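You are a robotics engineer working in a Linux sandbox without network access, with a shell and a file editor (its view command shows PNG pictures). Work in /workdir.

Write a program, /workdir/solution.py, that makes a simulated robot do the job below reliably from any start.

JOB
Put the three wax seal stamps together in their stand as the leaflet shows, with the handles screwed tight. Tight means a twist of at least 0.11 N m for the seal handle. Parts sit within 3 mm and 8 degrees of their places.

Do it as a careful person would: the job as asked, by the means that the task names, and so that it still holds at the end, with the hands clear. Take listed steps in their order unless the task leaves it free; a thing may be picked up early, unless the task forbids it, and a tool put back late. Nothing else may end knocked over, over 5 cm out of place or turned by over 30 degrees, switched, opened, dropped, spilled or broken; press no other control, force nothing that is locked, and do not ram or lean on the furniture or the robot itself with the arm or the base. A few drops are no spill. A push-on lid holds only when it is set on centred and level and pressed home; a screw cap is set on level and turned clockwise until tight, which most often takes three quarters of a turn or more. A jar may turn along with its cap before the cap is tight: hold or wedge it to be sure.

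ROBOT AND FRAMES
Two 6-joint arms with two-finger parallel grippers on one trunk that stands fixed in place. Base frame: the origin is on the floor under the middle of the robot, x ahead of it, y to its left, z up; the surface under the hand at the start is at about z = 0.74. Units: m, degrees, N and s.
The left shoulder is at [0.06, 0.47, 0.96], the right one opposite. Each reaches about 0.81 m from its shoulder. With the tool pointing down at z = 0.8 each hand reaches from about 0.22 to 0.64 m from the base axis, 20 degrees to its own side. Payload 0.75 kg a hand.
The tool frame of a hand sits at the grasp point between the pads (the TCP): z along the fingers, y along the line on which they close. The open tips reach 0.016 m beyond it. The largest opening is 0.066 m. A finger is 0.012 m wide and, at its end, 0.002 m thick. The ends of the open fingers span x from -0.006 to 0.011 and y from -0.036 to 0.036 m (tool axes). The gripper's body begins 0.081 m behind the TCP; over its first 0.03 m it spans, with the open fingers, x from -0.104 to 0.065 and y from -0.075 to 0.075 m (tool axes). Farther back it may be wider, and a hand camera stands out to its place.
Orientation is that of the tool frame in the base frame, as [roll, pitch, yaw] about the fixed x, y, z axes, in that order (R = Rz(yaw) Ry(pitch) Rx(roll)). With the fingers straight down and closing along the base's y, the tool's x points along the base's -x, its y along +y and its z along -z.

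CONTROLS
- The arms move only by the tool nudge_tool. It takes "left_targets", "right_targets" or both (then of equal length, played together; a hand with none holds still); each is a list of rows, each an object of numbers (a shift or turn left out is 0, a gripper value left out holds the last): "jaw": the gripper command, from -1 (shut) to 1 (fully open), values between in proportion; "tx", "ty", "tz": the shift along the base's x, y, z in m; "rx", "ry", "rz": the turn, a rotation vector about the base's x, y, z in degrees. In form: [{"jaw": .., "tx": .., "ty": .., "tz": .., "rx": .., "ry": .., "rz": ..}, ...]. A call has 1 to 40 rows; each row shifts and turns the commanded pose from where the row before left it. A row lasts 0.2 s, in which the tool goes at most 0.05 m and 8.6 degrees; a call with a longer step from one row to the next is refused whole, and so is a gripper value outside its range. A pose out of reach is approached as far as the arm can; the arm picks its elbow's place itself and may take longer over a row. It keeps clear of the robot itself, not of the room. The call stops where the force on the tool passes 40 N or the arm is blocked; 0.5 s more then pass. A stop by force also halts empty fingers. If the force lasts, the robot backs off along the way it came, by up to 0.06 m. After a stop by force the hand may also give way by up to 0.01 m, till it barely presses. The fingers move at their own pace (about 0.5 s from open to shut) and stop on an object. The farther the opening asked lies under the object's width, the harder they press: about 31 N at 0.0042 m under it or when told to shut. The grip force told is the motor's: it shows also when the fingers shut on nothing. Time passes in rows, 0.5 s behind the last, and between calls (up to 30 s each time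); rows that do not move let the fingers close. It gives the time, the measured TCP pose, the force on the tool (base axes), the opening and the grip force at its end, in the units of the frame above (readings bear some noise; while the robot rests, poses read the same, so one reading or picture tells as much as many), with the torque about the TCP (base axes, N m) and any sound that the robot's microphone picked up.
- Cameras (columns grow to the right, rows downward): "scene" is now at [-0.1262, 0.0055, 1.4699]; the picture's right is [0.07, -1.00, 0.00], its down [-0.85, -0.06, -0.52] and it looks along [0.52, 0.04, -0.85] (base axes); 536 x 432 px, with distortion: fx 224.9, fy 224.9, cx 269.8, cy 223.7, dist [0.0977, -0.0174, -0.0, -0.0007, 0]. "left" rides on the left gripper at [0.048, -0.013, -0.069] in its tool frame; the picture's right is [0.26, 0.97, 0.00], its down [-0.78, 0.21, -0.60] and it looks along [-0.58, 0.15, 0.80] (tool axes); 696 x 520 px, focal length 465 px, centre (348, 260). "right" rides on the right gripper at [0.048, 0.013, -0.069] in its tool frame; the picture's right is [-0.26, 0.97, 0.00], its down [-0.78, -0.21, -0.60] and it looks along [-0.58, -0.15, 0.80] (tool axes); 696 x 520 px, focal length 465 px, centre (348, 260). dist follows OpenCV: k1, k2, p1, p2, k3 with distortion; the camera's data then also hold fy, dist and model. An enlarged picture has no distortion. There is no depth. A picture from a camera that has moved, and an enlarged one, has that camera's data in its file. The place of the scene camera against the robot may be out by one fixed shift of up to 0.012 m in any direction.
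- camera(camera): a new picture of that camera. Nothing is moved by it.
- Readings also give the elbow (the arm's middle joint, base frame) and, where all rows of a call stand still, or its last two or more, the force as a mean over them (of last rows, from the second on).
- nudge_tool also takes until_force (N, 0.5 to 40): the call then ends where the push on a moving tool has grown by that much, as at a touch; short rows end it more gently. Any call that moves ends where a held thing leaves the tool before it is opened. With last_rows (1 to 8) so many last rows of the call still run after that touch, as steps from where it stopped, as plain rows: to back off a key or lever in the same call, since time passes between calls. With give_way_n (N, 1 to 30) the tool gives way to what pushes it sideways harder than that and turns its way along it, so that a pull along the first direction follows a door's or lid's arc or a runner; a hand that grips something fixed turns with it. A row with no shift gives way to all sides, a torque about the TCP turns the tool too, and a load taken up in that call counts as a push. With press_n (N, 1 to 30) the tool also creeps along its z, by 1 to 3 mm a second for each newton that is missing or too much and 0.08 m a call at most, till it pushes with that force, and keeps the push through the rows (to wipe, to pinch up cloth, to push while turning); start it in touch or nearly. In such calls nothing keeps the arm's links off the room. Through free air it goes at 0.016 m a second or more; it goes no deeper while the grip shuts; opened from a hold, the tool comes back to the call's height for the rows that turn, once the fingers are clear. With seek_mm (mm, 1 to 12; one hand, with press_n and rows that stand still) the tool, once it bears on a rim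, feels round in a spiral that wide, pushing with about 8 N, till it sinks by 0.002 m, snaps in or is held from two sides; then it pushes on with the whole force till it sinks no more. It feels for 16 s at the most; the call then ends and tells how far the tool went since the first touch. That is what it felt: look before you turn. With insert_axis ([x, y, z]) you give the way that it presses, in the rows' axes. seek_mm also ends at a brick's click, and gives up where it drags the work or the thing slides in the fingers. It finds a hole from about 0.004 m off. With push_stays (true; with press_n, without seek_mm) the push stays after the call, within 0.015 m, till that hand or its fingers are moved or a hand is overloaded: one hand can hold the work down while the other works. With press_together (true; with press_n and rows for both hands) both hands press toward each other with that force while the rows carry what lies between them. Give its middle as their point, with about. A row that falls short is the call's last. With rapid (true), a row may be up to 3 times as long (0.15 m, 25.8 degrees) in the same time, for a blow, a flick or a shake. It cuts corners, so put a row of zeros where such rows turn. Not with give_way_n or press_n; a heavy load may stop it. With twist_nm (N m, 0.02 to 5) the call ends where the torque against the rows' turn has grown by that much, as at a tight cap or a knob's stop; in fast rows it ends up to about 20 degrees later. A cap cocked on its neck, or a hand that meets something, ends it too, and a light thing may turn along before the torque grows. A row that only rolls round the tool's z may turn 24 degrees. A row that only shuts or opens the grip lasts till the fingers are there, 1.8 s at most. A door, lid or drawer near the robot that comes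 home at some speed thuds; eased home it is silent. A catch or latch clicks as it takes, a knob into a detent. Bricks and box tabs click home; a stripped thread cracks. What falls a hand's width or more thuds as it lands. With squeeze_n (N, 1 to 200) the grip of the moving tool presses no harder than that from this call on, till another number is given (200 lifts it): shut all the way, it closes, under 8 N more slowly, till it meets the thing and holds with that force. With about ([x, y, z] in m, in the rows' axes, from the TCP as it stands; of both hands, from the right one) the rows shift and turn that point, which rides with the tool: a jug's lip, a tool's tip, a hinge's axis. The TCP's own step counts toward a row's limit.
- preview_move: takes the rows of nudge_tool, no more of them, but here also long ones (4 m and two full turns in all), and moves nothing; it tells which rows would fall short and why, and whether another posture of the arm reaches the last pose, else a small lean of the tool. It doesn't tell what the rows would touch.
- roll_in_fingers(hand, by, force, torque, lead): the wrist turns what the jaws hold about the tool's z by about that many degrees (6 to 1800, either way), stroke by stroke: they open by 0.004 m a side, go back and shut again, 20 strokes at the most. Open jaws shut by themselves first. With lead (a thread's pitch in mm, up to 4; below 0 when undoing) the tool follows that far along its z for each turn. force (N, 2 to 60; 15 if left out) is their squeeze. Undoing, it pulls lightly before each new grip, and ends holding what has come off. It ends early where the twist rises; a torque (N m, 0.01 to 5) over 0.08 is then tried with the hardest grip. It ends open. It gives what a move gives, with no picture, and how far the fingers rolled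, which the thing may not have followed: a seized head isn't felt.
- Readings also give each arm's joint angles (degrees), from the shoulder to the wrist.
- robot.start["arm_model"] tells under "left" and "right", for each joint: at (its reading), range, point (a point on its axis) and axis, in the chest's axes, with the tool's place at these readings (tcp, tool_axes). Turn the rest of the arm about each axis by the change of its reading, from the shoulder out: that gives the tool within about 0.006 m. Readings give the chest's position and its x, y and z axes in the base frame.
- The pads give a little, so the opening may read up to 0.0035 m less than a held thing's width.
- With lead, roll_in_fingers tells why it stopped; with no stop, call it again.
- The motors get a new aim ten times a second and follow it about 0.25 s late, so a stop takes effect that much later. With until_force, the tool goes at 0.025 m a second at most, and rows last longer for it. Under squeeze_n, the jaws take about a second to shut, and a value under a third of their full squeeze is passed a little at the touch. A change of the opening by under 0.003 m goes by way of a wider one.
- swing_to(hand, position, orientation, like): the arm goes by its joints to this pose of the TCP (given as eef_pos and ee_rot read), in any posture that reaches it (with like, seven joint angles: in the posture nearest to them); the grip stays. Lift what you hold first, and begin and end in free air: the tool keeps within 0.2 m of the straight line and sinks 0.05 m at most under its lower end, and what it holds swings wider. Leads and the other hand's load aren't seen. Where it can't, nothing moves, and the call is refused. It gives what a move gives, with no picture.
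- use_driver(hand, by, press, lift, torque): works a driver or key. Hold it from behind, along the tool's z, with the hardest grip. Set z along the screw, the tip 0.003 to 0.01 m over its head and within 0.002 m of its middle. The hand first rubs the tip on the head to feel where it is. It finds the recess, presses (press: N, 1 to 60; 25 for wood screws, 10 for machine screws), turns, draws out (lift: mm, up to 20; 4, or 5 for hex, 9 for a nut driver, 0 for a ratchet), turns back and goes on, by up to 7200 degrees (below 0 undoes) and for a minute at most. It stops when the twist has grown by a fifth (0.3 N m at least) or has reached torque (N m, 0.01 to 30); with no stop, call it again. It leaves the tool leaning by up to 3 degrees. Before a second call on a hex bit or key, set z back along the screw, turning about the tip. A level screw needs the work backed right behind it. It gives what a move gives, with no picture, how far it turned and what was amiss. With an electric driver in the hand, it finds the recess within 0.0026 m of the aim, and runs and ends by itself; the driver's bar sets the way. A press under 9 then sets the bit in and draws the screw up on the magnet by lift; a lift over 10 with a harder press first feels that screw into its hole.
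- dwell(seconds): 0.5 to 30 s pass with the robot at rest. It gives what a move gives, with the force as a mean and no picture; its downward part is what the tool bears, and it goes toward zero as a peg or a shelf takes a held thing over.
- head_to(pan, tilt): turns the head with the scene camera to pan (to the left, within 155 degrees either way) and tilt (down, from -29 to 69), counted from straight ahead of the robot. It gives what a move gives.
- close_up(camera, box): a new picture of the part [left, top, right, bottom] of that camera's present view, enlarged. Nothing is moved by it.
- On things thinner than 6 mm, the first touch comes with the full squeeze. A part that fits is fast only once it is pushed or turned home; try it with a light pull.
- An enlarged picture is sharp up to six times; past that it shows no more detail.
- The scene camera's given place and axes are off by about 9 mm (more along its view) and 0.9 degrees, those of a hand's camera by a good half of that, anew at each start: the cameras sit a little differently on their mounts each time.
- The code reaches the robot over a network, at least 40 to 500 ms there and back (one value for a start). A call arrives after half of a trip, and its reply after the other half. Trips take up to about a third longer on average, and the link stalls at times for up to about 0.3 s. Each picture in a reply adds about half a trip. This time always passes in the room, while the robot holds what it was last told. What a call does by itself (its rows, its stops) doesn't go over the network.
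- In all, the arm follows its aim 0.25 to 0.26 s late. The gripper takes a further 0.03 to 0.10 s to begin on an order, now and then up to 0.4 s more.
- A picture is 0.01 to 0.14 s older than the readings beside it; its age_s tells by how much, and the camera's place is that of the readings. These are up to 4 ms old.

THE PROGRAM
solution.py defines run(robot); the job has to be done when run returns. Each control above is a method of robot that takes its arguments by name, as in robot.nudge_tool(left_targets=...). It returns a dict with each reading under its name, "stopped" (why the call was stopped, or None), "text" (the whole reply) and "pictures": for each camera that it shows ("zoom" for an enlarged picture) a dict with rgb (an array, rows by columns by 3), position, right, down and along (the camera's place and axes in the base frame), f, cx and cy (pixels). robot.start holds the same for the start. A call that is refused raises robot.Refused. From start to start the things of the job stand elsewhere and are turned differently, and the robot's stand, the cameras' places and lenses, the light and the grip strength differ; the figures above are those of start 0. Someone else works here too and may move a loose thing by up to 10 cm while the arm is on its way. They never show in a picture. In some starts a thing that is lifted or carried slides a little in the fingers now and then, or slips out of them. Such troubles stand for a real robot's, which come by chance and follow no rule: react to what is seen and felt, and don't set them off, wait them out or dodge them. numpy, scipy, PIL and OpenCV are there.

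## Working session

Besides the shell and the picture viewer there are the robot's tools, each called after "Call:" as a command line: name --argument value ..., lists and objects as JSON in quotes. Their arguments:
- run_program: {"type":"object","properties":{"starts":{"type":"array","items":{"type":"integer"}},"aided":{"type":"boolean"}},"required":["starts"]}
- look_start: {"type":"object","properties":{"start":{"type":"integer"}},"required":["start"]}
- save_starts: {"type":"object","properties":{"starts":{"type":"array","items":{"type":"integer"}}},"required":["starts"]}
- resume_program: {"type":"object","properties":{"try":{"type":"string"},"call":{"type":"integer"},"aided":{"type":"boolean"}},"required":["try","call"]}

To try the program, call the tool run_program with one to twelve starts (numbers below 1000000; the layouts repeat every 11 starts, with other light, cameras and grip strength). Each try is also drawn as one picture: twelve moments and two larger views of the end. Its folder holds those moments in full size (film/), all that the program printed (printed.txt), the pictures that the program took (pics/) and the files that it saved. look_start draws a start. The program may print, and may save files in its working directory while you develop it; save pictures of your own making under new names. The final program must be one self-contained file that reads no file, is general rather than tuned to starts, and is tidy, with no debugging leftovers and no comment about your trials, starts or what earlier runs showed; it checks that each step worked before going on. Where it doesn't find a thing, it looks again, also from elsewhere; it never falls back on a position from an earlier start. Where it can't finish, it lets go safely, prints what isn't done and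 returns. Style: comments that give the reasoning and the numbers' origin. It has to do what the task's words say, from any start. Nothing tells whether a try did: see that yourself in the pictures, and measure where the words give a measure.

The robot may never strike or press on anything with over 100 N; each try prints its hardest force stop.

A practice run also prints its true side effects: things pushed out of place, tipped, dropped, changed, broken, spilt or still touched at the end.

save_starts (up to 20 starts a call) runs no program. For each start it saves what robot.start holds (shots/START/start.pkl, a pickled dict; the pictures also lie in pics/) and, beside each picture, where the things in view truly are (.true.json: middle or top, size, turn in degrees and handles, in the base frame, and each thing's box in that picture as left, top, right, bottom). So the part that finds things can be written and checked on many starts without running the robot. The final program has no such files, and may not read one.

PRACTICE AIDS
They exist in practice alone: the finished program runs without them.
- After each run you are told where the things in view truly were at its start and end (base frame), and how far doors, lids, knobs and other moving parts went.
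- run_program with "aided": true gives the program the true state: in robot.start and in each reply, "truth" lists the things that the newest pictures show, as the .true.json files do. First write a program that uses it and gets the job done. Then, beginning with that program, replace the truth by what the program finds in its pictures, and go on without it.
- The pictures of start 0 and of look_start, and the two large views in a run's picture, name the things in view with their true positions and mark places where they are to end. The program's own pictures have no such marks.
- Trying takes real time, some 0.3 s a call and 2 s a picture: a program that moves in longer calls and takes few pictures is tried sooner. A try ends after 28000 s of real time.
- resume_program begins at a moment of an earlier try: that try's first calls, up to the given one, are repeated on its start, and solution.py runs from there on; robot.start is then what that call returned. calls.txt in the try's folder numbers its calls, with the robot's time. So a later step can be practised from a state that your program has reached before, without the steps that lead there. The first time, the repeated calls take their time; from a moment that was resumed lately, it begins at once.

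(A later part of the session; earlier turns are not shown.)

```bash
cd /workdir && cat src/i_job.py
```

```text
# ---------------------------------------------------------------- the job

SQUEEZE = 24          # N; about the most that the fingers give
TIGHT = 0.11          # N m, from the task
MOST_TRIES = 12       # transfers and attempts spent on one seat
HOVER = 12 * MM       # how far over its destination a part is first looked at; more than it slides in the fingers
THREAD = 5 * MM       # how far a handle goes down its thread, in four turns
# Where a part is offered to its seat in turn, along and across the hand: the chamfers catch it from 1.2 mm off.
PECKS = 1.3 * MM * np.array([(0, 0, 0), (0, 0, 0), (1, 0, 0), (-1, 0, 0), (0, 1, 0), (0, -1, 0)])


class Trouble(Exception):
    """A step didn't come out as it should."""


class Job:
    def __init__(self, robot):
        self.world = world = World(robot)
        self.belief, self.arms, self.stand = world.belief, world.arms, world.stand
        dies = [Seat([die], self.stand, None, (0, y, POCKET_FLOOR), STAND_TOP - POCKET_FLOOR)
                for die, (y, _, _) in zip(world.dies, STAMPS)]
        collars = [Seat(world.collars, self.stand, die, UP * BOSS, STUD - BOSS) for die in dies]
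        # A handle slides 3 mm onto the stud before the thread begins.
        handles = [Seat([handle], self.stand, collar, UP * (STUD - 3 * MM), 3 * MM, threaded=True)
                   for handle, collar in zip(world.handles, collars)]
        # The leaflet's order. The middle handle goes first, as the outer ones would hem in its strokes.
        self.seats = [row[k] for row, order in ((dies, (0, 2, 1)), (collars, (0, 2, 1)), (handles, (1, 0, 2))) for k in order]

    # ------------------------------------------------ moving about

    def other(self, arm):
        return self.arms[1 - self.arms.index(arm)]

    def travel(self, arm, goal):
        arm.parked = False
        arm.go(*Room(self.world).add_hand(self.other(arm)).route(arm, goal))

    def park(self, arm):
        """Takes the hand to its own side, out of the other's way and out of the scene camera's view."""
        place = pose(DOWN, (0.3, 0.42 * arm.sign, 0.98))
        if not arm.parked and arm.aim is not None:
            self.travel(arm, place)
        if not arm.synced:
            arm.swing(place)
        arm.parked = True

    def lift(self, arm, by):
        arm.go(arm.straight(arm.pose(), arm.raised(arm.pose(), by), 8 * MM))

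    def lower(self, arm, height):
        """Lowers the held part straight down to that height, and bears on it lightly."""
        tool = arm.pose()
        way = arm.straight(tool, shifted(tool, UP * (height - 2 * MM - arm.load.pose()[2, 3])), 3 * MM)
        Move(arm).through(way).press(1.5, rows=2).wait(1).run()

    def withdraw(self, arm, opening):
        """Opens the fingers and draws them back."""
        Move(arm).press(0).open(opening).run()
        arm.go(arm.straight(arm.pose(), backed(arm.pose(), APPROACH), 12 * MM))

    # ------------------------------------------------ looking

    def take_post(self, arm, target, azimuth, lean, distance=0.25):
        """Turns a hand's camera on the target; False if there is no room for that."""
        room = Room(self.world).add_hand(self.other(arm))
        for farther in (0, 0.07):
            tool = room.viewpoint(arm, target, azimuth, lean, distance + farther)
            if tool is not None:
                if arm.width < OPENING - 5 * MM:
                    Move(arm).open(OPENING).run()
                self.travel(arm, tool)
                return True
        return False

    def overlook(self):
        for arm in self.arms:
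            self.park(arm)
        return self.world.overlook(np.array(list(itertools.product(*WORK_AREA.T, (TABLE, TABLE + 0.06)))))

    def begin(self):
        """Finds the stand and the parts, and how far the arms and their cameras lie off their readings."""
        world = self.world
        for tilt in (48, 54, 42):   # the first has the work area in the middle of the picture
            world.link.call("head_to", pan=0, tilt=tilt)
            search = Search(world, self.overlook())
            search.large(self.stand, (0.5, 0.62))
            if self.stand.found:
                break
        else:
            raise Trouble("the stand is nowhere in sight")
        world.board.put(self.stand, BOARD_FROM_STAND, covariance([MM, MM, 0.2 * MM], np.array([0.05, 0.05, 0.4]) * DEG))
        world.see(search.shot, world.board)
        search.take_stock()
        search.large(world.leaflet, (0.75, 0.85))
        search.parts()
        for arm in self.arms:
            self.calibrate(arm)
        self.search()

    def calibrate(self, arm):
        """Has the hand's camera find its own fingers, and the stand from two sides."""
        world, views = self.world, 0
        if not any(world.find_mount(arm) for _ in range(3)):
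            raise Trouble(f"the {arm.name} camera doesn't show the fingers")
        for turn, lean in ((25, 0), (-25, 25), (0, 30), (45, 30), (25, 0)):
            middle = apply(self.stand.pose(), UP * STAND_TOP)
            if views < 2 and self.take_post(arm, middle, heading(middle - arm.shoulder) + arm.sign * turn * DEG, lean * DEG):
                shot = world.shoot(arm)
                if world.see(shot, self.stand, least=0.4, tries=96):   # it may show 3 cm and 7 degrees off
                    world.see(shot, world.board)
                    views += 1
        self.park(arm)
        if not views:
            raise Trouble(f"the {arm.name} camera doesn't show the stand")

    def survey(self):
        """Checks from above that the loose things are still in their places, and looks for those that aren't."""
        world, shot = self.world, self.overlook()
        if not world.see(shot, self.stand):
            self.belief.loosen(self.stand, covariance([40 * MM, 40 * MM, 0], [0, 0, 10 * DEG]))
            world.see(shot, self.stand, tries=96)
        for part in world.parts:
            if part.loose:
                part.found = bool(world.see(shot, part))
        Search(world, shot).parts()

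    def search(self):
        """Looks with the hands' cameras for parts that the scene camera doesn't show."""
        for x, y in itertools.product((0.64, 0.48, 0.32), (0.08, -0.08, 0.3, -0.28)):
            if all(part.found for part in self.world.parts):
                return
            arm, target = self.arms[y < 0], np.array([x, y, self.world.table])
            self.park(self.other(arm))
            if self.take_post(arm, target, heading(target - arm.shoulder), 0, 0.3):
                shot = self.world.shoot(arm)
                self.world.see(shot, self.stand)
                Search(self.world, shot).parts()

    def miss(self, part, why):
        """A loose part's place is forgotten; one in a seat or a hand will be looked into."""
        part.found = not part.loose
        raise Trouble(f"the {part} {why}")

    def see_stamp(self, shot, seat):
        """Learns where the stand and the parts under this seat are; tells whether what carries the seat shows."""
        stand = self.world.see(shot, self.stand)
        return any([self.world.see(shot, below.part) for below in reversed(seat.stack[1:])] or [stand])

    def loosen_load(self, arm, shift=MM, turn=2 * DEG):
        """Between flat pads a part can slide, and turn about the line on which they close."""
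        part = arm.load
        self.belief.loosen(part, covariance(shift * np.array([1, 0.1, 1]), turn * np.array([0.2, 1, 0.2]),
                                            about=part.local[:3, 2] * part.kind.grip))

    def see_load(self, shot, arm):
        """Learns how the part sits in the fingers."""
        part, world = arm.load, self.world
        self.loosen_load(arm)
        if world.see(shot, part, least=0.35):
            return
        grip, back = pose(p=apply(part.local, UP * part.kind.grip)), inv(self.belief.value[arm.name, "mount"])
        turned = [grip @ pose(ry(angle * DEG)) @ inv(grip) @ part.local for angle in range(-90, 91, 6)]
        part.put(arm, max(turned, key=lambda T: shot.view.slide(part.shape, back @ T, 50, world.fingers(shot), blur=6)[0]),
                 covariance(0.5 * MM, 2 * DEG))
        self.loosen_load(arm, 5 * MM, 8 * DEG)
        if not world.see(shot, part, least=0.35, tries=48):
            raise Trouble(f"the {part} doesn't show in the fingers")

    def is_filled(self, shot, seat):
        """Whether the seat's part sits in it, well within the task's 3 mm and 8 degrees; None if it doesn't show."""
        part = seat.part
        self.belief.loosen(part, covariance([0.5 * MM, 0.5 * MM, 2 * MM], 2 * DEG))
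        if not self.world.see(shot, part, least=0.35):
            return None
        off = change(seat.local, part.local)
        if norm(off[:2]) > 2.5 * MM or -off[2] > 2 * MM or lean_of(part.local) > 6 * DEG:
            return False
        # Then it stands upright within its play, and all but a handle lie flat on what carries them.
        self.belief.learn(lambda values: values[part], off * [1, 1, 1, 1, 1, 0],
                          covariance([0.4 * MM, 0.4 * MM, 1 if seat.threaded else 0.1 * MM], [0.3 * DEG, 0.3 * DEG, 10]))
        seat.done |= not seat.threaded
        return True

    def inspect(self, seat):
        """Finds out, from both sides if need be, which of the parts up to this seat are in place.
        One that is vouches for those under it."""
        doubtful, askew = [filled for filled in seat.stack if filled.part], set()
        for arm in sorted(self.arms, key=lambda arm: arm.parked):
            target = apply(seat.die.pose(), UP * STUD)
            if doubtful:
                self.park(self.other(arm))
            if doubtful and self.take_post(arm, target, heading(target - arm.shoulder) + arm.sign * 25 * DEG, 30 * DEG):
                shot = self.world.shoot(arm, zoom=2)
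                self.belief.loosen(self.stand, covariance([MM, MM, 0], [0, 0, 0.5 * DEG]))
                self.see_stamp(shot, doubtful[0])
                for k, filled in enumerate(doubtful):
                    verdict = self.is_filled(shot, filled)
                    if verdict:
                        doubtful = doubtful[:k]
                        break
                    if verdict is False:
                        askew.add(filled)
        for empty in doubtful:
            empty.part.put(None, shifted(empty.part.pose(), -UP * self.world.table), covariance(MM, 2 * DEG))
            empty.part.found = empty in askew
            empty.part, empty.done, empty.turned = None, False, 0.0

    # ------------------------------------------------ picking up and putting down

    def reach_for(self, arm, part, axes, spare, rise=0.0, seat=None):
        """Brings the open fingers round a part, looking twice on the way. False if it proves to be hemmed in."""
        world, planned, opening = self.world, part.pose(), part.kind.width + spare

        def goal():
            turn = 0 if seat else rotvec(part.pose()[:3, :3] @ planned[:3, :3].T)[2]
            return gripping(grip_point(part.kind, (seat or part).pose()) + UP * rise, rz(turn) @ axes)

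        def look():
            shot = world.shoot(arm)
            if seat:
                self.see_stamp(shot, seat)
            if not world.see(shot, part):
                self.miss(part, "isn't where it was")
            return shot

        self.park(self.other(arm))
        Move(arm).open(opening).run()
        self.travel(arm, backed(goal(), APPROACH))
        if part.loose:
            self.belief.loosen(part, covariance([2 * MM, 2 * MM, 0.2 * MM], [0, 0, 3 * DEG]))
        shot = look()
        for thing in [self.stand] + world.parts:
            if thing is not part and thing.loose and norm((thing.pose() - planned)[:3, 3]) < 0.15:
                if world.see(shot, thing) is False and thing is not self.stand:
                    self.miss(thing, "isn't where it was")
        if max(Room(world, part).crowding(arm, goal(), opening).values()) >= BLOCKED:
            return False
        lined_up = backed(goal(), APPROACH - 10 * MM)
        arm.go(np.vstack([arm.straight(arm.pose(), lined_up, 10 * MM), arm.straight(lined_up, goal(), 8 * MM)]))
        look()
        for _ in range(2):
            if norm(apply(goal(), PAD) - apply(arm.pose(), PAD)) > 1.3 * MM:
                arm.go(arm.straight(arm.pose(), goal(), 4 * MM))
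        return True

    def check_grip(self, arm, part):
        if not -4.5 * MM < arm.width - part.kind.width < 7 * MM:   # the pads give by up to 3.5 mm
            self.miss(part, "isn't in the fingers")

    def pick(self, plan):
        arm, part = plan.arm, plan.part
        if not self.reach_for(arm, part, plan.axes, plan.spare, plan.rise):
            return False
        Move(arm).shut().run(squeeze_n=SQUEEZE)
        self.check_grip(arm, part)
        # The pads push the part into the middle between them, and turn it square to them.
        T = inv(arm.pose()) @ part.pose()
        grip, axis = apply(T, UP * part.kind.grip) * [1, 0, 1], unit(T[:3, 2] * [1, 0, 1])
        askew = np.cross(T[:3, 2], axis)
        axes = np.array([np.cross([0, 1, 0], axis), [0, 1, 0], axis]).T
        part.put(arm, pose(rot(askew) @ T[:3, :3], grip - axis * part.kind.grip),
                 covariance(np.array([1, 0.4, 1]) * MM, [DEG + 0.6 * norm(askew), 2 * DEG, 3 * DEG], axes, axis * part.kind.grip))
        arm.load = part
        self.lift(arm, 25 * MM)
        self.check_grip(arm, part)
        return True

    def put(self, plan):
        """Takes the held part to its seat, or to a spot on the way; anew if it has turned in the fingers."""
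        arm, part, seat = plan.arm, plan.part, plan.seat
        for _ in range(3):
            before = part.local
            target, seated = plan.destination(before)
            if target is None:
                raise Trouble(f"there is no room to put the {part} down")
            spin = inv(seat.pose()) @ target
            self.travel(arm, shifted(target @ inv(before), UP * (HOVER + seated * seat.entry)))
            self.check_grip(arm, part)
            shot = self.world.shoot(arm)
            self.see_load(shot, arm)
            if norm(part.local[:3, 2] - before[:3, 2]) < 5 * DEG:
                break
        if seated:
            self.see_stamp(shot, seat)
            self.insert(arm, seat, spin)
        else:
            self.set_down(arm, target)

    def set_down(self, arm, target):
        part = arm.load
        arm.go(arm.straight(arm.pose(), shifted(target @ inv(part.local), UP * 6 * MM), 6 * MM))
        self.lower(arm, target[2, 3])
        T, upright = part.pose(), lean_of(target) < 45 * DEG
        T = pose(rot(np.cross(T[:3, 2], UP)) @ T[:3, :3] if upright else T[:3, :3], T[:3, 3])
        T[2, 3] -= apply(T, part.shape.points)[:, 2].min()
        tilt = 0.3 * DEG if upright else 5 * DEG
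        arm.load = None
        part.put(None, T, covariance([3 * MM, 3 * MM, 0.3 * MM if upright else MM], [tilt, tilt, 6 * DEG]))
        self.withdraw(arm, part.kind.width + SPARE)
        if not self.world.see(self.world.shoot(arm), part):
            self.miss(part, "didn't stay where it was put")

    def lay_down(self, arm):
        """Gets rid of a part however it sits in the fingers: lowers it onto a free spot till it bears, and lets go."""
        room = Room(self.world)
        tools = gripping(room.spots(())[:, None, None] + UP * 12 * MM)
        tool = tools[cheapest(room.costs(arm, tools, OPENING) + ((tools[..., 2, 0] - arm.pose()[2, 0]) / 0.3) ** 2)]
        self.travel(arm, shifted(tool, UP * 60 * MM))
        arm.sink(arm.pose()[2, 3] - tool[2, 3])
        arm.load.found, arm.load = False, None
        self.withdraw(arm, arm.width + SPARE)

    def fill(self, seat, arm):
        """Takes the part as being in its seat from now on."""
        seat.part, arm.load = arm.load, None
        seat.part.put(seat.base, seat.local, covariance(0.5 * MM, DEG))

    def insert(self, arm, seat, spin):
        """Lines the part up with its seat, turned by `spin`, and lowers it in. It is never dragged
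        over the rim, which would rock the die: if it doesn't go in, it is lifted and offered again."""
        part, helper, world = arm.load, self.other(arm), self.world
        azimuth = heading(-arm.pose()[:3, 0])
        # A camera tells distance badly, and can't see a handle's foot under the fingers. So the other
        # hand watches from the side.
        watched = self.take_post(helper, seat.mouth(), azimuth + arm.sign * 90 * DEG, 30 * DEG)

        def hover():
            return shifted(seat.pose() @ spin, UP * (seat.entry + 5 * MM)) @ inv(part.local)

        def height():
            return part.pose()[2, 3] - seat.mouth()[2]

        def watch():
            if not watched:
                return False
            shot = world.shoot(helper, zoom=2.5)
            seen = self.see_stamp(shot, seat)
            world.see(shot, part)
            return seen

        for peck in PECKS:
            arm.go(arm.straight(arm.pose(), hover(), 4 * MM))
            if seat.below:   # a die has play in its pocket
                self.belief.loosen(seat.base, covariance([0.3 * MM, 0.3 * MM, 0], [0, 0, DEG]))
            shot = world.shoot(arm)
            self.see_load(shot, arm)
            if not any([self.see_stamp(shot, seat), watch()]):
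                raise Trouble(f"the seat of the {part} doesn't show")
            if norm(change(hover(), arm.pose())[3:]) > 1.5 * DEG or height() < 2 * MM:
                arm.go(arm.straight(arm.pose(), hover(), 4 * MM))
            drift = arm.sinking() / -arm.sinking()[2] * (height() + MM)
            arm.trim(part.local[:3, 3], seat.mouth() + rz(azimuth) @ peck - drift)
            arm.sink(height() + 4.5 * MM)
            self.check_grip(arm, part)
            self.loosen_load(arm)
            watch()
            if height() < -min(seat.entry / 2, 3 * MM) and norm((part.pose() - seat.pose())[:2, 3]) < 4 * MM:
                break
        else:
            raise Trouble(f"the {part} doesn't go into its seat")
        self.lower(arm, seat.pose()[2, 3])
        foot = part.pose()[:3, 3]
        self.fill(seat, arm)
        if seat.threaded:   # a first stroke before letting go, so that the thread holds it upright
            self.park(helper)
            ring = pose(rz(AZIMUTHS), foot) @ shifted(arm.pose(), -foot)
            steps = max(1, sweeps(Room(world, part).costs(arm, ring, part.kind.width + SPARE))[0])
            Move(arm).through(inverse(arm.shoulder, ring[:-steps - 1:-1]), down=2).wait(1).run()
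            seat.turned = steps * STEP
        self.withdraw(arm, part.kind.width + SPARE)
        shot = world.shoot(helper, zoom=2.5) if watched and not seat.threaded else world.shoot(arm)
        self.see_stamp(shot, seat)
        self.park(helper)
        if not self.is_filled(shot, seat):
            raise Trouble(f"the {part} doesn't show square in its seat")

    # ------------------------------------------------ screwing

    def screw(self, seat):
        """Turns a handle home in strokes. The hand leans, so it swings round the handle's axis to do that."""
        part, world = seat.part, self.world
        opening, room = part.kind.width + SPARE / 2, Room(world, part)
        tools = gripping(grip_point(part.kind, seat.pose())).swapaxes(0, 1)
        costs = np.array([room.costs(arm, tools, opening, 0) for arm in self.arms])
        steps = sweeps(costs)
        mean = sum(np.where(k <= steps, np.roll(costs, k, -1), 0) for k in range(17)) / (steps + 1).clip(1)
        total = mean + 40 / steps.clip(0.01) + 0.2 * np.array([room.costs(arm, tools, opening) for arm in self.arms])
        best = cheapest(total)
        arm, axes, steps = self.arms[best[0]], tools[best[1:]][:3, :3], steps[best]
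        if steps < 3 or not self.reach_for(arm, part, axes, SPARE / 2, seat=seat):
            raise Trouble(f"there is no room to turn the {part}")
        twists = []
        while not self.is_tight(seat, twists):
            arc = inverse(arm.shoulder, gripping(grip_point(part.kind, seat.pose()), rz(-AZIMUTHS[:steps + 1]) @ axes))
            Move(arm).shut().through(arc[1:], down=1).wait(1).run(squeeze_n=SQUEEZE)
            self.check_grip(arm, part)
            seat.turned += steps * STEP
            twists.append(arm.reading("torque")[2])
            Move(arm).open(opening).run()
            Move(arm).press(0).through(arc[-2::-1]).wait(1).run()
            if len(twists) % 4 == 0:
                shot = world.shoot(arm)
                self.belief.loosen(self.stand, covariance([0.3 * MM, 0.3 * MM, 0], [0, 0, 0.2 * DEG]))
                self.belief.loosen(seat.base, covariance([0.3 * MM, 0.3 * MM, 0], [0, 0, 2 * DEG]))
                self.see_stamp(shot, seat)
                if not self.is_filled(shot, seat):
                    raise Trouble(f"the {part} doesn't show square on its stud")
        self.withdraw(arm, opening)
        self.inspect(seat)
        seat.done = seat.part is part and (seat.local - part.local)[2, 3] > THREAD - 1.5 * MM
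        if not seat.done:
            seat.turned, seat.tries = 0.0, seat.tries + MOST_TRIES // 4
            raise Trouble(f"the {part} isn't down on its collar")

    @staticmethod
    def is_tight(seat, twists):
        """The torque read at a stroke's end holds the joints' friction, so only its rise counts. Should that
        not show, two turns past the thread's end leave the pads slipping, which takes twice the twist asked."""
        if len(twists) >= 6 and min(twists[-3:]) > np.median(twists[:-3]) + TIGHT:
            return True
        return seat.turned > 6 * 360 * DEG

    # ------------------------------------------------ the order of things

    def plan_for(self, part, avoid=()):
        return Plan(self.world, part, next(seat for seat in self.seats if part in seat.parts and not seat.part), avoid)

    def next_move(self, seat):
        """The plan for this seat's part, or for a part that has to be moved before it."""
        plans = [Plan(self.world, part, seat) for part in seat.parts if part.loose]
        if not plans:
            seat.tries += MOST_TRIES // 3
            raise Trouble(f"no {seat.kind.name} is in sight")
        costs = [plan.choose() for plan in plans]
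        plan, cost = plans[np.argmin(costs)], min(costs)
        for part in self.world.parts:   # one that lies behind the seat is fetched while it can be
            if part.loose and part is not plan.part and norm((part.pose() - seat.pose())[:3, 3]) < 0.15:
                early = self.plan_for(part)
                later, now = early.choose(filled=seat), early.choose(aside=True)
                if now < later:
                    plan, cost = early, now
                    break
        avoid = []
        while np.isfinite(cost) and len(avoid) < 3:
            blockers = plan.blockers()
            if not blockers:
                return plan
            avoid.append(plan.part.pose()[:3, 3])
            plan = self.plan_for(blockers[0], avoid)
            cost = plan.choose(aside=True)
        seat.tries += MOST_TRIES // 3
        self.miss(plan.part, "is out of reach")

    def transfer(self, plan):
        plan.part.failed_grips.append((plan.arm, plan.axes))
        if self.pick(plan):
            self.put(plan)
            plan.part.failed_grips.clear()

    def clear_hands(self, seat=None):
        """Gets both hands empty and away. If the `seat` in work is given, a held part is stood down with care."""
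        for arm in self.arms:
            if arm.load:
                Move(arm).shut().run()
            if arm.load and arm.width < 3 * MM:
                if seat and arm.load in seat.parts and norm((arm.load.pose() - seat.pose())[:2, 3]) < 15 * MM:
                    self.fill(seat, arm)   # it may have dropped right in
                else:
                    arm.load.found, arm.load = False, None
            if arm.load:
                self.lift(arm, 30 * MM)
            elif not arm.parked:
                Move(arm).open(arm.width + SPARE / 2).run()
        for arm in sorted(self.arms, key=lambda arm: bool(arm.load)):
            if not arm.load or not arm.synced:
                self.park(arm)
            if arm.load and seat:
                plan = self.plan_for(arm.load)
                plan.arm = arm
                self.put(plan)
            elif arm.load:
                self.lay_down(arm)
            self.park(arm)

    def recover(self, seat):
        """After trouble: gets the hands clear, and takes stock."""
        for attempt in range(4):
            try:
                self.clear_hands(None if attempt else seat)
                self.inspect(seat)
                self.survey()
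                return self.search()
            except (Trouble, Halted) as trouble:
                print(f"More trouble: {trouble}.")
        raise Trouble("the hands don't get clear")

    def assemble(self):
        while waiting := [seat for seat in self.seats
                          if not seat.done and seat.tries < MOST_TRIES and (not seat.below or seat.below.done)]:
            seat = waiting[0]
            seat.tries += 1
            try:
                if seat.part:
                    self.screw(seat)
                else:
                    self.transfer(self.next_move(seat))
            except (Trouble, Halted) as trouble:
                print(f"Trouble: {trouble}.")
                self.recover(seat)

    def review(self):
        """With the hands away, checks that the finished stamps still stand."""
        shot = self.overlook()
        self.world.see(shot, self.stand)
        for seat in self.seats:
            if seat.threaded and seat.done and not self.world.see(shot, seat.part):
                self.inspect(seat)


def run(robot):
    job = Job(robot)
    for steps in ((job.begin, job.assemble, job.review, job.assemble), (job.clear_hands,)):
        try:
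            for step in steps:
                step()
        except (Trouble, Halted) as trouble:
            print(f"Stopped: {trouble}.")
    undone = [seat.kind.name for seat in job.seats if not seat.done]
    print("Not done: " + ", ".join(undone) if undone else "All three stamps stand assembled and tight.")
```

```bash
cd /workdir && cat src/a_geom.py src/b_view.py
```

```text
import itertools

import cv2
import numpy as np
from scipy.spatial.transform import Rotation

MM = 0.001
DEG = np.pi / 180
UP = np.array([0.0, 0.0, 1.0])


# ---------------------------------------------------------------- poses (4x4 matrices, or arrays of them)

def rot(vector):
    """Rotation matrix of a rotation vector (radians)."""
    return cv2.Rodrigues(np.asarray(vector, float))[0]


def rotvec(R):
    return Rotation.from_matrix(R[:3, :3]).as_rotvec()


def turn_about(axis, angle):
    """Rotation matrices about x, y or z (0, 1, 2), one for each angle given."""
    i, j = (axis + 1) % 3, (axis + 2) % 3
    R = np.zeros(np.shape(angle) + (3, 3))
    R[..., axis, axis] = 1
    R[..., i, i] = R[..., j, j] = np.cos(angle)
    R[..., j, i], R[..., i, j] = np.sin(angle), -np.sin(angle)
    return R


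def ry(angle):
    return turn_about(1, angle)


def rz(angle):
    return turn_about(2, angle)


def pose(R=np.eye(3), p=(0, 0, 0)):
    T = np.zeros(np.broadcast_shapes(np.shape(R)[:-2], np.shape(p)[:-1]) + (4, 4))
    T[..., :3, :3], T[..., :3, 3], T[..., 3, 3] = R, p, 1
    return T


def inv(T):
    return pose(T[:3, :3].T, -T[:3, :3].T @ T[:3, 3])


def apply(T, points):
    return np.asarray(points) @ T[:3, :3].T + T[:3, 3]


def shifted(T, d):
    return pose(T[..., :3, :3], T[..., :3, 3] + d)


def backed(T, distance):
    """T drawn back along its own z."""
    return shifted(T, -distance * T[..., :3, 2])


def nudged(T, d):
    """T shifted by d[:3] and turned about its own origin by d[3:], both in the outer frame."""
    return pose(rot(d[3:]) @ T[:3, :3], T[:3, 3] + d[:3])


def change(T, T0):
    """The d for which nudged(T0, d) is T."""
    return np.r_[T[:3, 3] - T0[:3, 3], rotvec(T[:3, :3] @ T0[:3, :3].T)]


def wrap(a, period=2 * np.pi):
    return (a + period / 2) % period - period / 2


def unit(v):
    return v / (np.linalg.norm(v, axis=-1, keepdims=True) + 1e-12)


def norm(v):
    return float(np.linalg.norm(v))


def heading(v):
    return float(np.arctan2(v[1], v[0]))


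def lean_of(T):
    """Angle between a pose's z axis and the vertical."""
    return float(np.arccos(np.clip(T[2, 2], -1, 1)))


# ---------------------------------------------------------------- shapes

def circle(radius, n=32):
    a = 2 * np.pi * np.arange(n) / n
    return radius * np.c_[np.cos(a), np.sin(a)]


def rectangle(length, width):
    return np.array([[1, -1], [1, 1], [-1, 1], [-1, -1]]) * [length / 2, width / 2]


def ring(polygon, z):
    return np.c_[polygon, np.full(len(polygon), z)]


class Shape:
    """A body made of convex blocks, with lines drawn on them; it tells which edges an eye sees."""

    def __init__(self):
        self.points = np.zeros((0, 3))
        self.planes = np.zeros((0, 4))      # outward normal and offset of each face
        self.edges = np.zeros((0, 4), int)  # two points, two faces
        self.crease = np.zeros(0, bool)     # seen also where it isn't on the outline
        self.owner = np.zeros(0, int)       # the block that an edge belongs to
        self.mouth = np.zeros(0, int)       # the pocket that it lies in, or -1
        self.blocks, self.mouths = [], []

    def _add(self, points, edges, crease, mouth=-1):
        edges = np.array(edges) + [len(self.points), len(self.points), 0, 0]
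        self.points = np.vstack([self.points, points])
        self.edges = np.vstack([self.edges, edges])
        self.crease = np.r_[self.crease, crease].astype(bool)
        self.owner = np.r_[self.owner, np.full(len(edges), len(self.blocks) - 1)]
        self.mouth = np.r_[self.mouth, np.full(len(edges), mouth)]

    def block(self, rings, creases=True):
        """Adds the convex skin over rings of equally many points, given counter-clockwise from below up."""
        rings = np.array(rings)
        m, n = rings.shape[:2]
        after = np.roll(rings, -1, axis=1)
        normals = unit(np.cross(after[1:] - rings[:-1], rings[1:] - after[:-1])).reshape(-1, 3)
        ends = [sign * unit(np.cross(rings[k], after[k]).sum(0)) for k, sign in ((0, -1), (-1, 1))]
        normals = np.vstack([normals, ends])
        offsets = np.sum(normals * np.vstack([rings[:-1].reshape(-1, 3), rings[0, 0], rings[-1, 0]]), 1)
        first, bottom, top = len(self.planes), (m - 1) * n, (m - 1) * n + 1
        edges = []
        for k, i in itertools.product(range(m), range(n)):
            edges.append((k * n + i, k * n + (i + 1) % n,
                          (k - 1) * n + i if k else bottom, k * n + i if k < m - 1 else top))
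            if k < m - 1:
                edges.append((k * n + i, (k + 1) * n + i, k * n + (i - 1) % n, k * n + i))
        edges = np.array(edges)
        sharp = np.sum(normals[edges[:, 2]] * normals[edges[:, 3]], 1) < np.cos(40 * DEG)
        self.planes = np.vstack([self.planes, np.c_[normals, offsets]])
        self.blocks.append((slice(first, len(self.planes)), slice(len(self.points), len(self.points) + m * n)))
        self._add(rings.reshape(-1, 3), edges + [0, 0, first, first], sharp & creases)
        return self

    def turned(self, profile, creases=True):
        """Adds a round block from (radius, height) pairs in mm."""
        return self.block([ring(circle(r * MM), z * MM) for r, z in profile], creases)

    def _face(self, normal):
        faces = self.blocks[-1][0]
        return faces.start + int(np.argmax(self.planes[faces, :3] @ normal))

    def mark(self, loop, normal):
        """Draws a closed line on the last block's face with that normal."""
        n, face = len(loop), self._face(normal)
        self._add(loop, [(i, (i + 1) % n, face, face) for i in range(n)], np.ones(n))
        return self

    def sink(self, mouth, throat, floor):
        """Sinks a pocket into the last block's top. Its lead-in is shaded almost like the top, so the
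        mouth counts as an edge only where it hides what lies behind."""
        n, top, first = len(mouth), self._face(UP), len(self.planes)
        for upper, lower in ((mouth, throat), (throat, floor)):
            normals = unit(np.cross(np.roll(upper, -1, 0) - upper, lower - upper))
            self.planes = np.vstack([self.planes, np.c_[normals, np.sum(normals * upper, 1)]])
        self.mouths.append((mouth, throat))
        i = np.arange(n)
        lead, wall, line = first + i, first + n + i, np.c_[i, (i + 1) % n]
        self._add(mouth, np.c_[line, np.full(n, top), lead], np.zeros(n))
        self._add(throat, np.c_[line, lead, lead], np.ones(n), len(self.mouths) - 1)
        self._add(floor, np.c_[line, wall, wall], np.ones(n), len(self.mouths) - 1)
        return self

    def hides(self, points, eye, owner=None):
        """Which of the points lie behind a block, other than their own, as seen from the eye."""
        hidden = np.zeros(len(points), bool)
        for k, (faces, _) in enumerate(self.blocks):
            normals, offsets = self.planes[faces, :3], self.planes[faces, 3]
            here = points @ normals.T - offsets + 0.05 * MM
            there = normals @ eye - offsets
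            cross = here / np.where(np.abs(here - there) < 1e-12, 1e-12, here - there)
            enter = np.where(here > 0, np.where(there > 0, 2.0, cross), 0.0).max(1)
            leave = np.where((here <= 0) & (there > 0), cross, 1.0).min(1)
            hidden |= (enter < leave) & (True if owner is None else owner != k)
        return hidden

    def seen_edges(self, eye, step):
        """Points about every `step` along the edges in sight: edge numbers and fractions along them."""
        facing = (self.planes[:, :3] @ eye - self.planes[:, 3]) / norm(eye)
        a, b = facing[self.edges[:, 2]], facing[self.edges[:, 3]]
        # On a face that is seen nearly edge on, a crease can't be told from the outline beside it.
        ids = np.flatnonzero(((a > 0) != (b > 0)) | (self.crease & (np.minimum(a, b) > 0.08)))
        start, end = self.points[self.edges[ids, 0]], self.points[self.edges[ids, 1]]
        length = np.linalg.norm(np.cross(end - start, unit(start - eye)), axis=1) + 1e-9
        total = np.cumsum(length)
        s = np.arange(step / 2, total[-1], step)
        k = np.searchsorted(total, s)
        ids, along = ids[k], 1 - (total[k] - s) / length[k]
        points = start[k] + along[:, None] * (end[k] - start[k])
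        keep = ~self.hides(points, eye, self.owner[ids])
        for number, rims in enumerate(self.mouths):
            i = np.flatnonzero(self.mouth[ids] == number)
            for rim in rims:
                t = (rim[0, 2] - points[i, 2]) / (eye[2] - points[i, 2])
                at = (points[i] + t[:, None] * (eye - points[i]))[:, None, :2] - rim[:, :2]
                side = (np.roll(rim, -1, 0) - rim)[:, :2]
                keep[i] &= (side[:, 0] * at[..., 1] - side[:, 1] * at[..., 0] > -1e-9).all(1)
        return ids[keep], along[keep]

    def on_edges(self, ids, along):
        """The points and directions that seen_edges names."""
        start, end = self.points[self.edges[ids, 0]], self.points[self.edges[ids, 1]]
        return start + along[:, None] * (end - start), unit(end - start)


# ---------------------------------------------------------------- fitting shapes to pictures

class View:
    """One picture with its colour gradients. Poses that it is given are in the camera's frame."""

    def __init__(self, picture):
        self.rgb = np.ascontiguousarray(picture["rgb"][..., :3])
        self.height, self.width = self.rgb.shape[:2]
        self.f = picture["f"]
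        self.centre = np.array([picture["cx"], picture["cy"]]) - 0.5   # to array indices
        axes = np.array([picture["right"], picture["down"], picture["along"]]).T
        self.told = pose(Rotation.from_matrix(axes).as_matrix(), picture["position"])
        # Logarithms make an edge on the dark stand count like one on the bright board. The two
        # colour channels are blind to shadows, so they weigh more.
        r, g, b = np.moveaxis(np.log(self.rgb.astype(np.float32) + 24), 2, 0)
        self.tone = np.dstack([cv2.GaussianBlur((r + 2 * g + b) / 4, (0, 0), 1.0),
                               cv2.GaussianBlur(1.5 * (r - g), (0, 0), 1.4),
                               cv2.GaussianBlur(1.2 * ((r + g) / 2 - b), (0, 0), 1.4)])
        self.gx = cv2.Scharr(self.tone, -1, 1, 0) / 32
        self.gy = cv2.Scharr(self.tone, -1, 0, 1) / 32
        # An edge has to stand out from the grain, which the median gradient measures.
        grain = np.median(np.sqrt((self.gx[::4, ::4] ** 2 + self.gy[::4, ::4] ** 2).sum(2)))
        self.faint = max(0.008, 2.0 * float(grain))
        self.free = np.ones((self.height, self.width), np.uint8)
        self.free[:2] = self.free[-2:] = self.free[:, :2] = self.free[:, -2:] = 0
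        if "covered" in picture:
            self.free &= cv2.erode(picture["covered"].astype(np.uint8), np.ones((7, 7)))
        self._maps = {}

    def tint(self, name):
        """From 0 to 1, how surely each pixel has that colour. Wood stays under 0.5 and 0.6 in the two
        colour channels, and a colour cast moves them by about 0.1."""
        red, yellow = self.tone[..., 1], self.tone[..., 2]
        excess = {"red": red - 0.55, "teal": -red - 0.25, "gold": np.minimum(yellow - 0.6, 0.9 - red)}[name]
        return np.clip(excess / 0.25, 0, 1)

    def roundness(self, radius):
        """High where edges of all directions lie within that radius, as at a small round thing."""
        xx, xy, yy = (self.gx ** 2).sum(2), (self.gx * self.gy).sum(2), (self.gy ** 2).sum(2)
        xx, xy, yy = (cv2.GaussianBlur(m / (xx + yy + (2 * self.faint) ** 2), (0, 0), 0.7 * radius) for m in (xx, xy, yy))
        return (xx + yy) / 2 - np.hypot((xx - yy) / 2, xy)

    def project(self, points):
        return self.centre + self.f * points[..., :2] / np.maximum(points[..., 2:], 1e-3)

    def ray(self, pixel):
        return unit(np.r_[(np.asarray(pixel) - self.centre) / self.f, 1])

    def silhouette(self, shape, T, grow=0):
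        mask = np.zeros((self.height, self.width), np.uint8)
        for _, points in shape.blocks:
            points = apply(T, shape.points[points])
            if points[:, 2].min() > 2 * MM:
                hull = cv2.convexHull(np.clip(self.project(points), -3e4, 3e4).astype(np.float32))
                cv2.fillConvexPoly(mask, np.round(hull * 4).astype(np.int32), 1, shift=2)
        if grow:
            kernel = cv2.getStructuringElement(cv2.MORPH_ELLIPSE, (2 * abs(grow) + 1,) * 2)
            mask = (cv2.dilate if grow > 0 else cv2.erode)(mask, kernel)
        return mask > 0

    def is_free(self, pixels):
        u, v = np.round(pixels).astype(int).T
        inside = (u >= 0) & (u < self.width) & (v >= 0) & (v < self.height)
        return inside & (self.free[v.clip(0, self.height - 1), u.clip(0, self.width - 1)] > 0)

    def outline(self, shape, T, others=(), spacing=3.0, clip=True):
        """The shape's edges in sight: points in space, pixels, and the edges' normals in the picture."""
        eye = inv(T)[:3, 3]
        ids, along = shape.seen_edges(eye, spacing * max(norm(eye), 0.08) / self.f)
        points, tangents = shape.on_edges(ids, along)
        points, tangents = apply(T, points), tangents @ T[:3, :3].T
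        pixels = self.project(points)
        keep = np.flatnonzero((points[:, 2] > 0.015) & (self.is_free(pixels) if clip else True))
        for other, where in others:
            back = inv(where)
            keep = keep[~other.hides(apply(back, points[keep]), back[:3, 3])]
        points, pixels = points[keep], pixels[keep]
        way = unit(self.project(points + 1e-4 * tangents[keep]) - pixels)
        self.sampled = ids[keep], along[keep]
        return points, pixels, np.c_[way[:, 1], -way[:, 0]]

    def find_edges(self, pixels, normals, reach):
        """Along each normal: the offsets tried, and the strength (0 to 1) of the edges found at them."""
        s = np.arange(-np.ceil(reach) - 1, np.ceil(reach) + 1.1, 0.5 if reach < 6 else 1.0)
        at = (pixels[:, None] + s[:, None] * normals[:, None]).astype(np.float32)
        gx, gy = (cv2.remap(g, at, None, cv2.INTER_LINEAR) for g in (self.gx, self.gy))
        nx, ny = normals[:, 0, None, None], normals[:, 1, None, None]
        across = np.linalg.norm(nx * gx + ny * gy, axis=2)
        clean = np.maximum(across - 1.5 * np.linalg.norm(ny * gx - nx * gy, axis=2), 0)[:, 1:-1]
        before, here, after = across[:, :-2], across[:, 1:-1], across[:, 2:]
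        peak = (here > before) & (here >= after) & (cv2.remap(self.free, at, None, cv2.INTER_NEAREST)[:, 1:-1] > 0)
        bend = np.minimum(before - 2 * here + after, -1e-9)
        offsets = s[1:-1] + (s[1] - s[0]) * np.clip(0.5 * (before - after) / bend, -0.5, 0.5)
        return offsets, np.where(peak, clean ** 2 / (clean ** 2 + self.faint ** 2) * (1 + clean / (clean + 0.05)) / 2, 0)

    def match(self, pixels, normals, reach):
        """For each point the offset of its likeliest edge, and a weight that fades with that offset."""
        offsets, strength = self.find_edges(pixels, normals, 2 * reach)
        worth = strength * np.exp(-0.5 * (offsets / reach) ** 2)
        best = np.arange(len(pixels)), worth.argmax(1)
        return offsets[best], worth[best]

    def jacobian(self, points, normals, origin):
        """Pixels that edge points move along their normals, by shift and by turn about the origin."""
        z = points[:, 2:]
        by_shift = self.f / z * np.c_[normals, -np.sum(normals * points[:, :2], 1, keepdims=True) / z]
        return np.c_[by_shift, np.cross(points - origin, by_shift)]

    def edge_maps(self, blur):
        """For twelve directions, how well each pixel passes for an edge with that normal."""
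        if blur not in self._maps:
            xx, xy, yy = (self.gx ** 2).sum(2), (self.gx * self.gy).sum(2), (self.gy ** 2).sum(2)
            kernel = cv2.getStructuringElement(cv2.MORPH_ELLIPSE, (2 * blur + 1,) * 2)
            maps = []
            for a in np.arange(12) * np.pi / 12:
                across = np.maximum(np.cos(a) ** 2 * xx + np.sin(2 * a) * xy + np.sin(a) ** 2 * yy, 0)
                clean = np.maximum(np.sqrt(across) - 1.5 * np.sqrt(np.maximum(xx + yy - across, 0)), 0)
                clean = (clean ** 2 / (clean ** 2 + (1.5 * self.faint) ** 2)).astype(np.float32)
                wide = (cv2.dilate(clean, kernel) + cv2.GaussianBlur(clean, (0, 0), 0.7)) / 2
                maps.append(np.where(self.free > 0, 255 * wide, UNSEEN).astype(np.uint8))
            self._maps[blur] = np.pad(maps, ((0, 0), (BORDER, BORDER), (BORDER, BORDER)), constant_values=UNSEEN)
        return self._maps[blur]

    def slide(self, shape, T, reach, others=(), blur=2, most=160):
        """Slides the shape's outline over the picture by up to `reach` pixels: best score, and its pose."""
        points, pixels, normals = self.outline(shape, T, others, clip=False)
        reach = int(min(reach, BORDER // 2))
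        near = (np.abs(pixels - [self.width / 2, self.height / 2])
                < np.array([self.width, self.height]) / 2 + reach - 2).all(1)
        if near.sum() < 8:
            return 0.0, T
        take = np.flatnonzero(near)
        take = take[np.linspace(0, len(take) - 1, min(most, len(take))).astype(int)]
        maps = self.edge_maps(blur)
        bins = np.round(np.arctan2(normals[take, 1], normals[take, 0]) * 12 / np.pi).astype(int) % 12
        total = np.zeros((2 * reach + 1,) * 2, np.float32)
        for k, (u, v) in zip(bins, np.round(pixels[take]).astype(int) + BORDER - reach):
            total += maps[k, v:v + 2 * reach + 1, u:u + 2 * reach + 1]
        _, score, _, best = cv2.minMaxLoc(total)
        middle = pixels[take].mean(0)
        swing = rot(np.cross(self.ray(middle), self.ray(middle + best - reach)))
        return score / 255 / len(take), pose(swing) @ T


UNSEEN = 40   # of 255, what a hidden stretch of outline scores: about as much as chance gives one in sight
BORDER = 240  # pixels round the edge maps, for outlines that slide out of the picture


def stitched(pictures):
    """One picture out of enlarged ones that a camera took from one place."""
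    f = max(p["f"] for p in pictures)
    corners = np.array([(np.array([(0, 0), p["rgb"].shape[1::-1]]) - (p["cx"], p["cy"])) * f / p["f"] for p in pictures])
    centre = -corners.min((0, 1))
    size = tuple(np.ceil(corners.max((0, 1)) + centre).astype(int).tolist())
    total = 0
    for picture, (u, v) in zip(pictures, corners[:, 0] + centre):
        scale = f / picture["f"]
        inward = [np.minimum(np.arange(n), np.arange(n)[::-1]) for n in picture["rgb"].shape[:2]]
        weight = np.minimum.outer(*inward).astype(np.float32)[..., None]   # fades the seams
        warp = np.array([[scale, 0, u + (scale - 1) / 2], [0, scale, v + (scale - 1) / 2]])
        total = total + cv2.warpAffine(np.dstack([picture["rgb"][..., :3] * weight, weight]), warp, size)
    rgb = (total[..., :3] / np.maximum(total[..., 3:], 1e-6)).round().astype(np.uint8)
    return dict(pictures[0], rgb=rgb, covered=total[..., 3] > 0, f=f, cx=centre[0], cy=centre[1])


class Fit:
    """A shape's pose T as fitted to edges, `count` points of them, of which the share `support` was found.

    By the edges alone the pose lies `shift` off the expected one, with the covariance `doubt`.
    """

    def __init__(self, T, support=0.0, count=0, shift=np.zeros(6), doubt=np.eye(6)):
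        self.T, self.support, self.count, self.shift, self.doubt = T, support, count, shift, doubt
        self.surprise = 0.0   # the squared shift, in standard deviations


def fit_pose(sights, T, prior, reaches=(6, 4, 3, 2, 1.5, 1.2, 1.2), others=(), expected=None):
    """Pulls shapes that share one pose onto the edges of views from one place; `sights` pairs them.

    `prior` is the information (6x6) that holds the pose near `expected`; `reaches` are in pixels.
    """
    expected = T if expected is None else expected
    for reach in reaches:
        rows = []
        for view, shape in sights:
            points, pixels, normals = view.outline(shape, T, others)
            if len(points) >= 8:
                offsets, weights = view.match(pixels, normals, reach)
                # Neighbouring points err alike, and bevels blur an edge by about 0.1 mm: a point
                # is worth much less than its own sharpness suggests.
                error = np.hypot(0.35, 0.1 * MM * view.f / points[:, 2]) * 4 * max(1, reach / 2)
                rows.append(np.c_[view.jacobian(points, normals, T[:3, 3]), offsets, weights, error])
        if not rows:
            return Fit(T)
        rows = np.vstack(rows)
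        J, offsets, weights, error = rows[:, :6], rows[:, 6], rows[:, 7], rows[:, 8]
        step = np.zeros(6)
        for _ in range(3):
            w = weights / error ** 2 / (1 + ((offsets - J @ step) / (0.6 * reach)) ** 2)
            information = J.T @ (w[:, None] * J)
            step = np.linalg.solve(information + prior, J.T @ (w * offsets) - prior @ change(T, expected))
        T = nudged(T, step)
    doubt = np.linalg.inv(information + np.eye(6))   # a metre or a radian, where the edges tell nothing
    return Fit(T, float(np.mean(weights)), len(weights), doubt @ (information + prior) @ change(T, expected), doubt)
```

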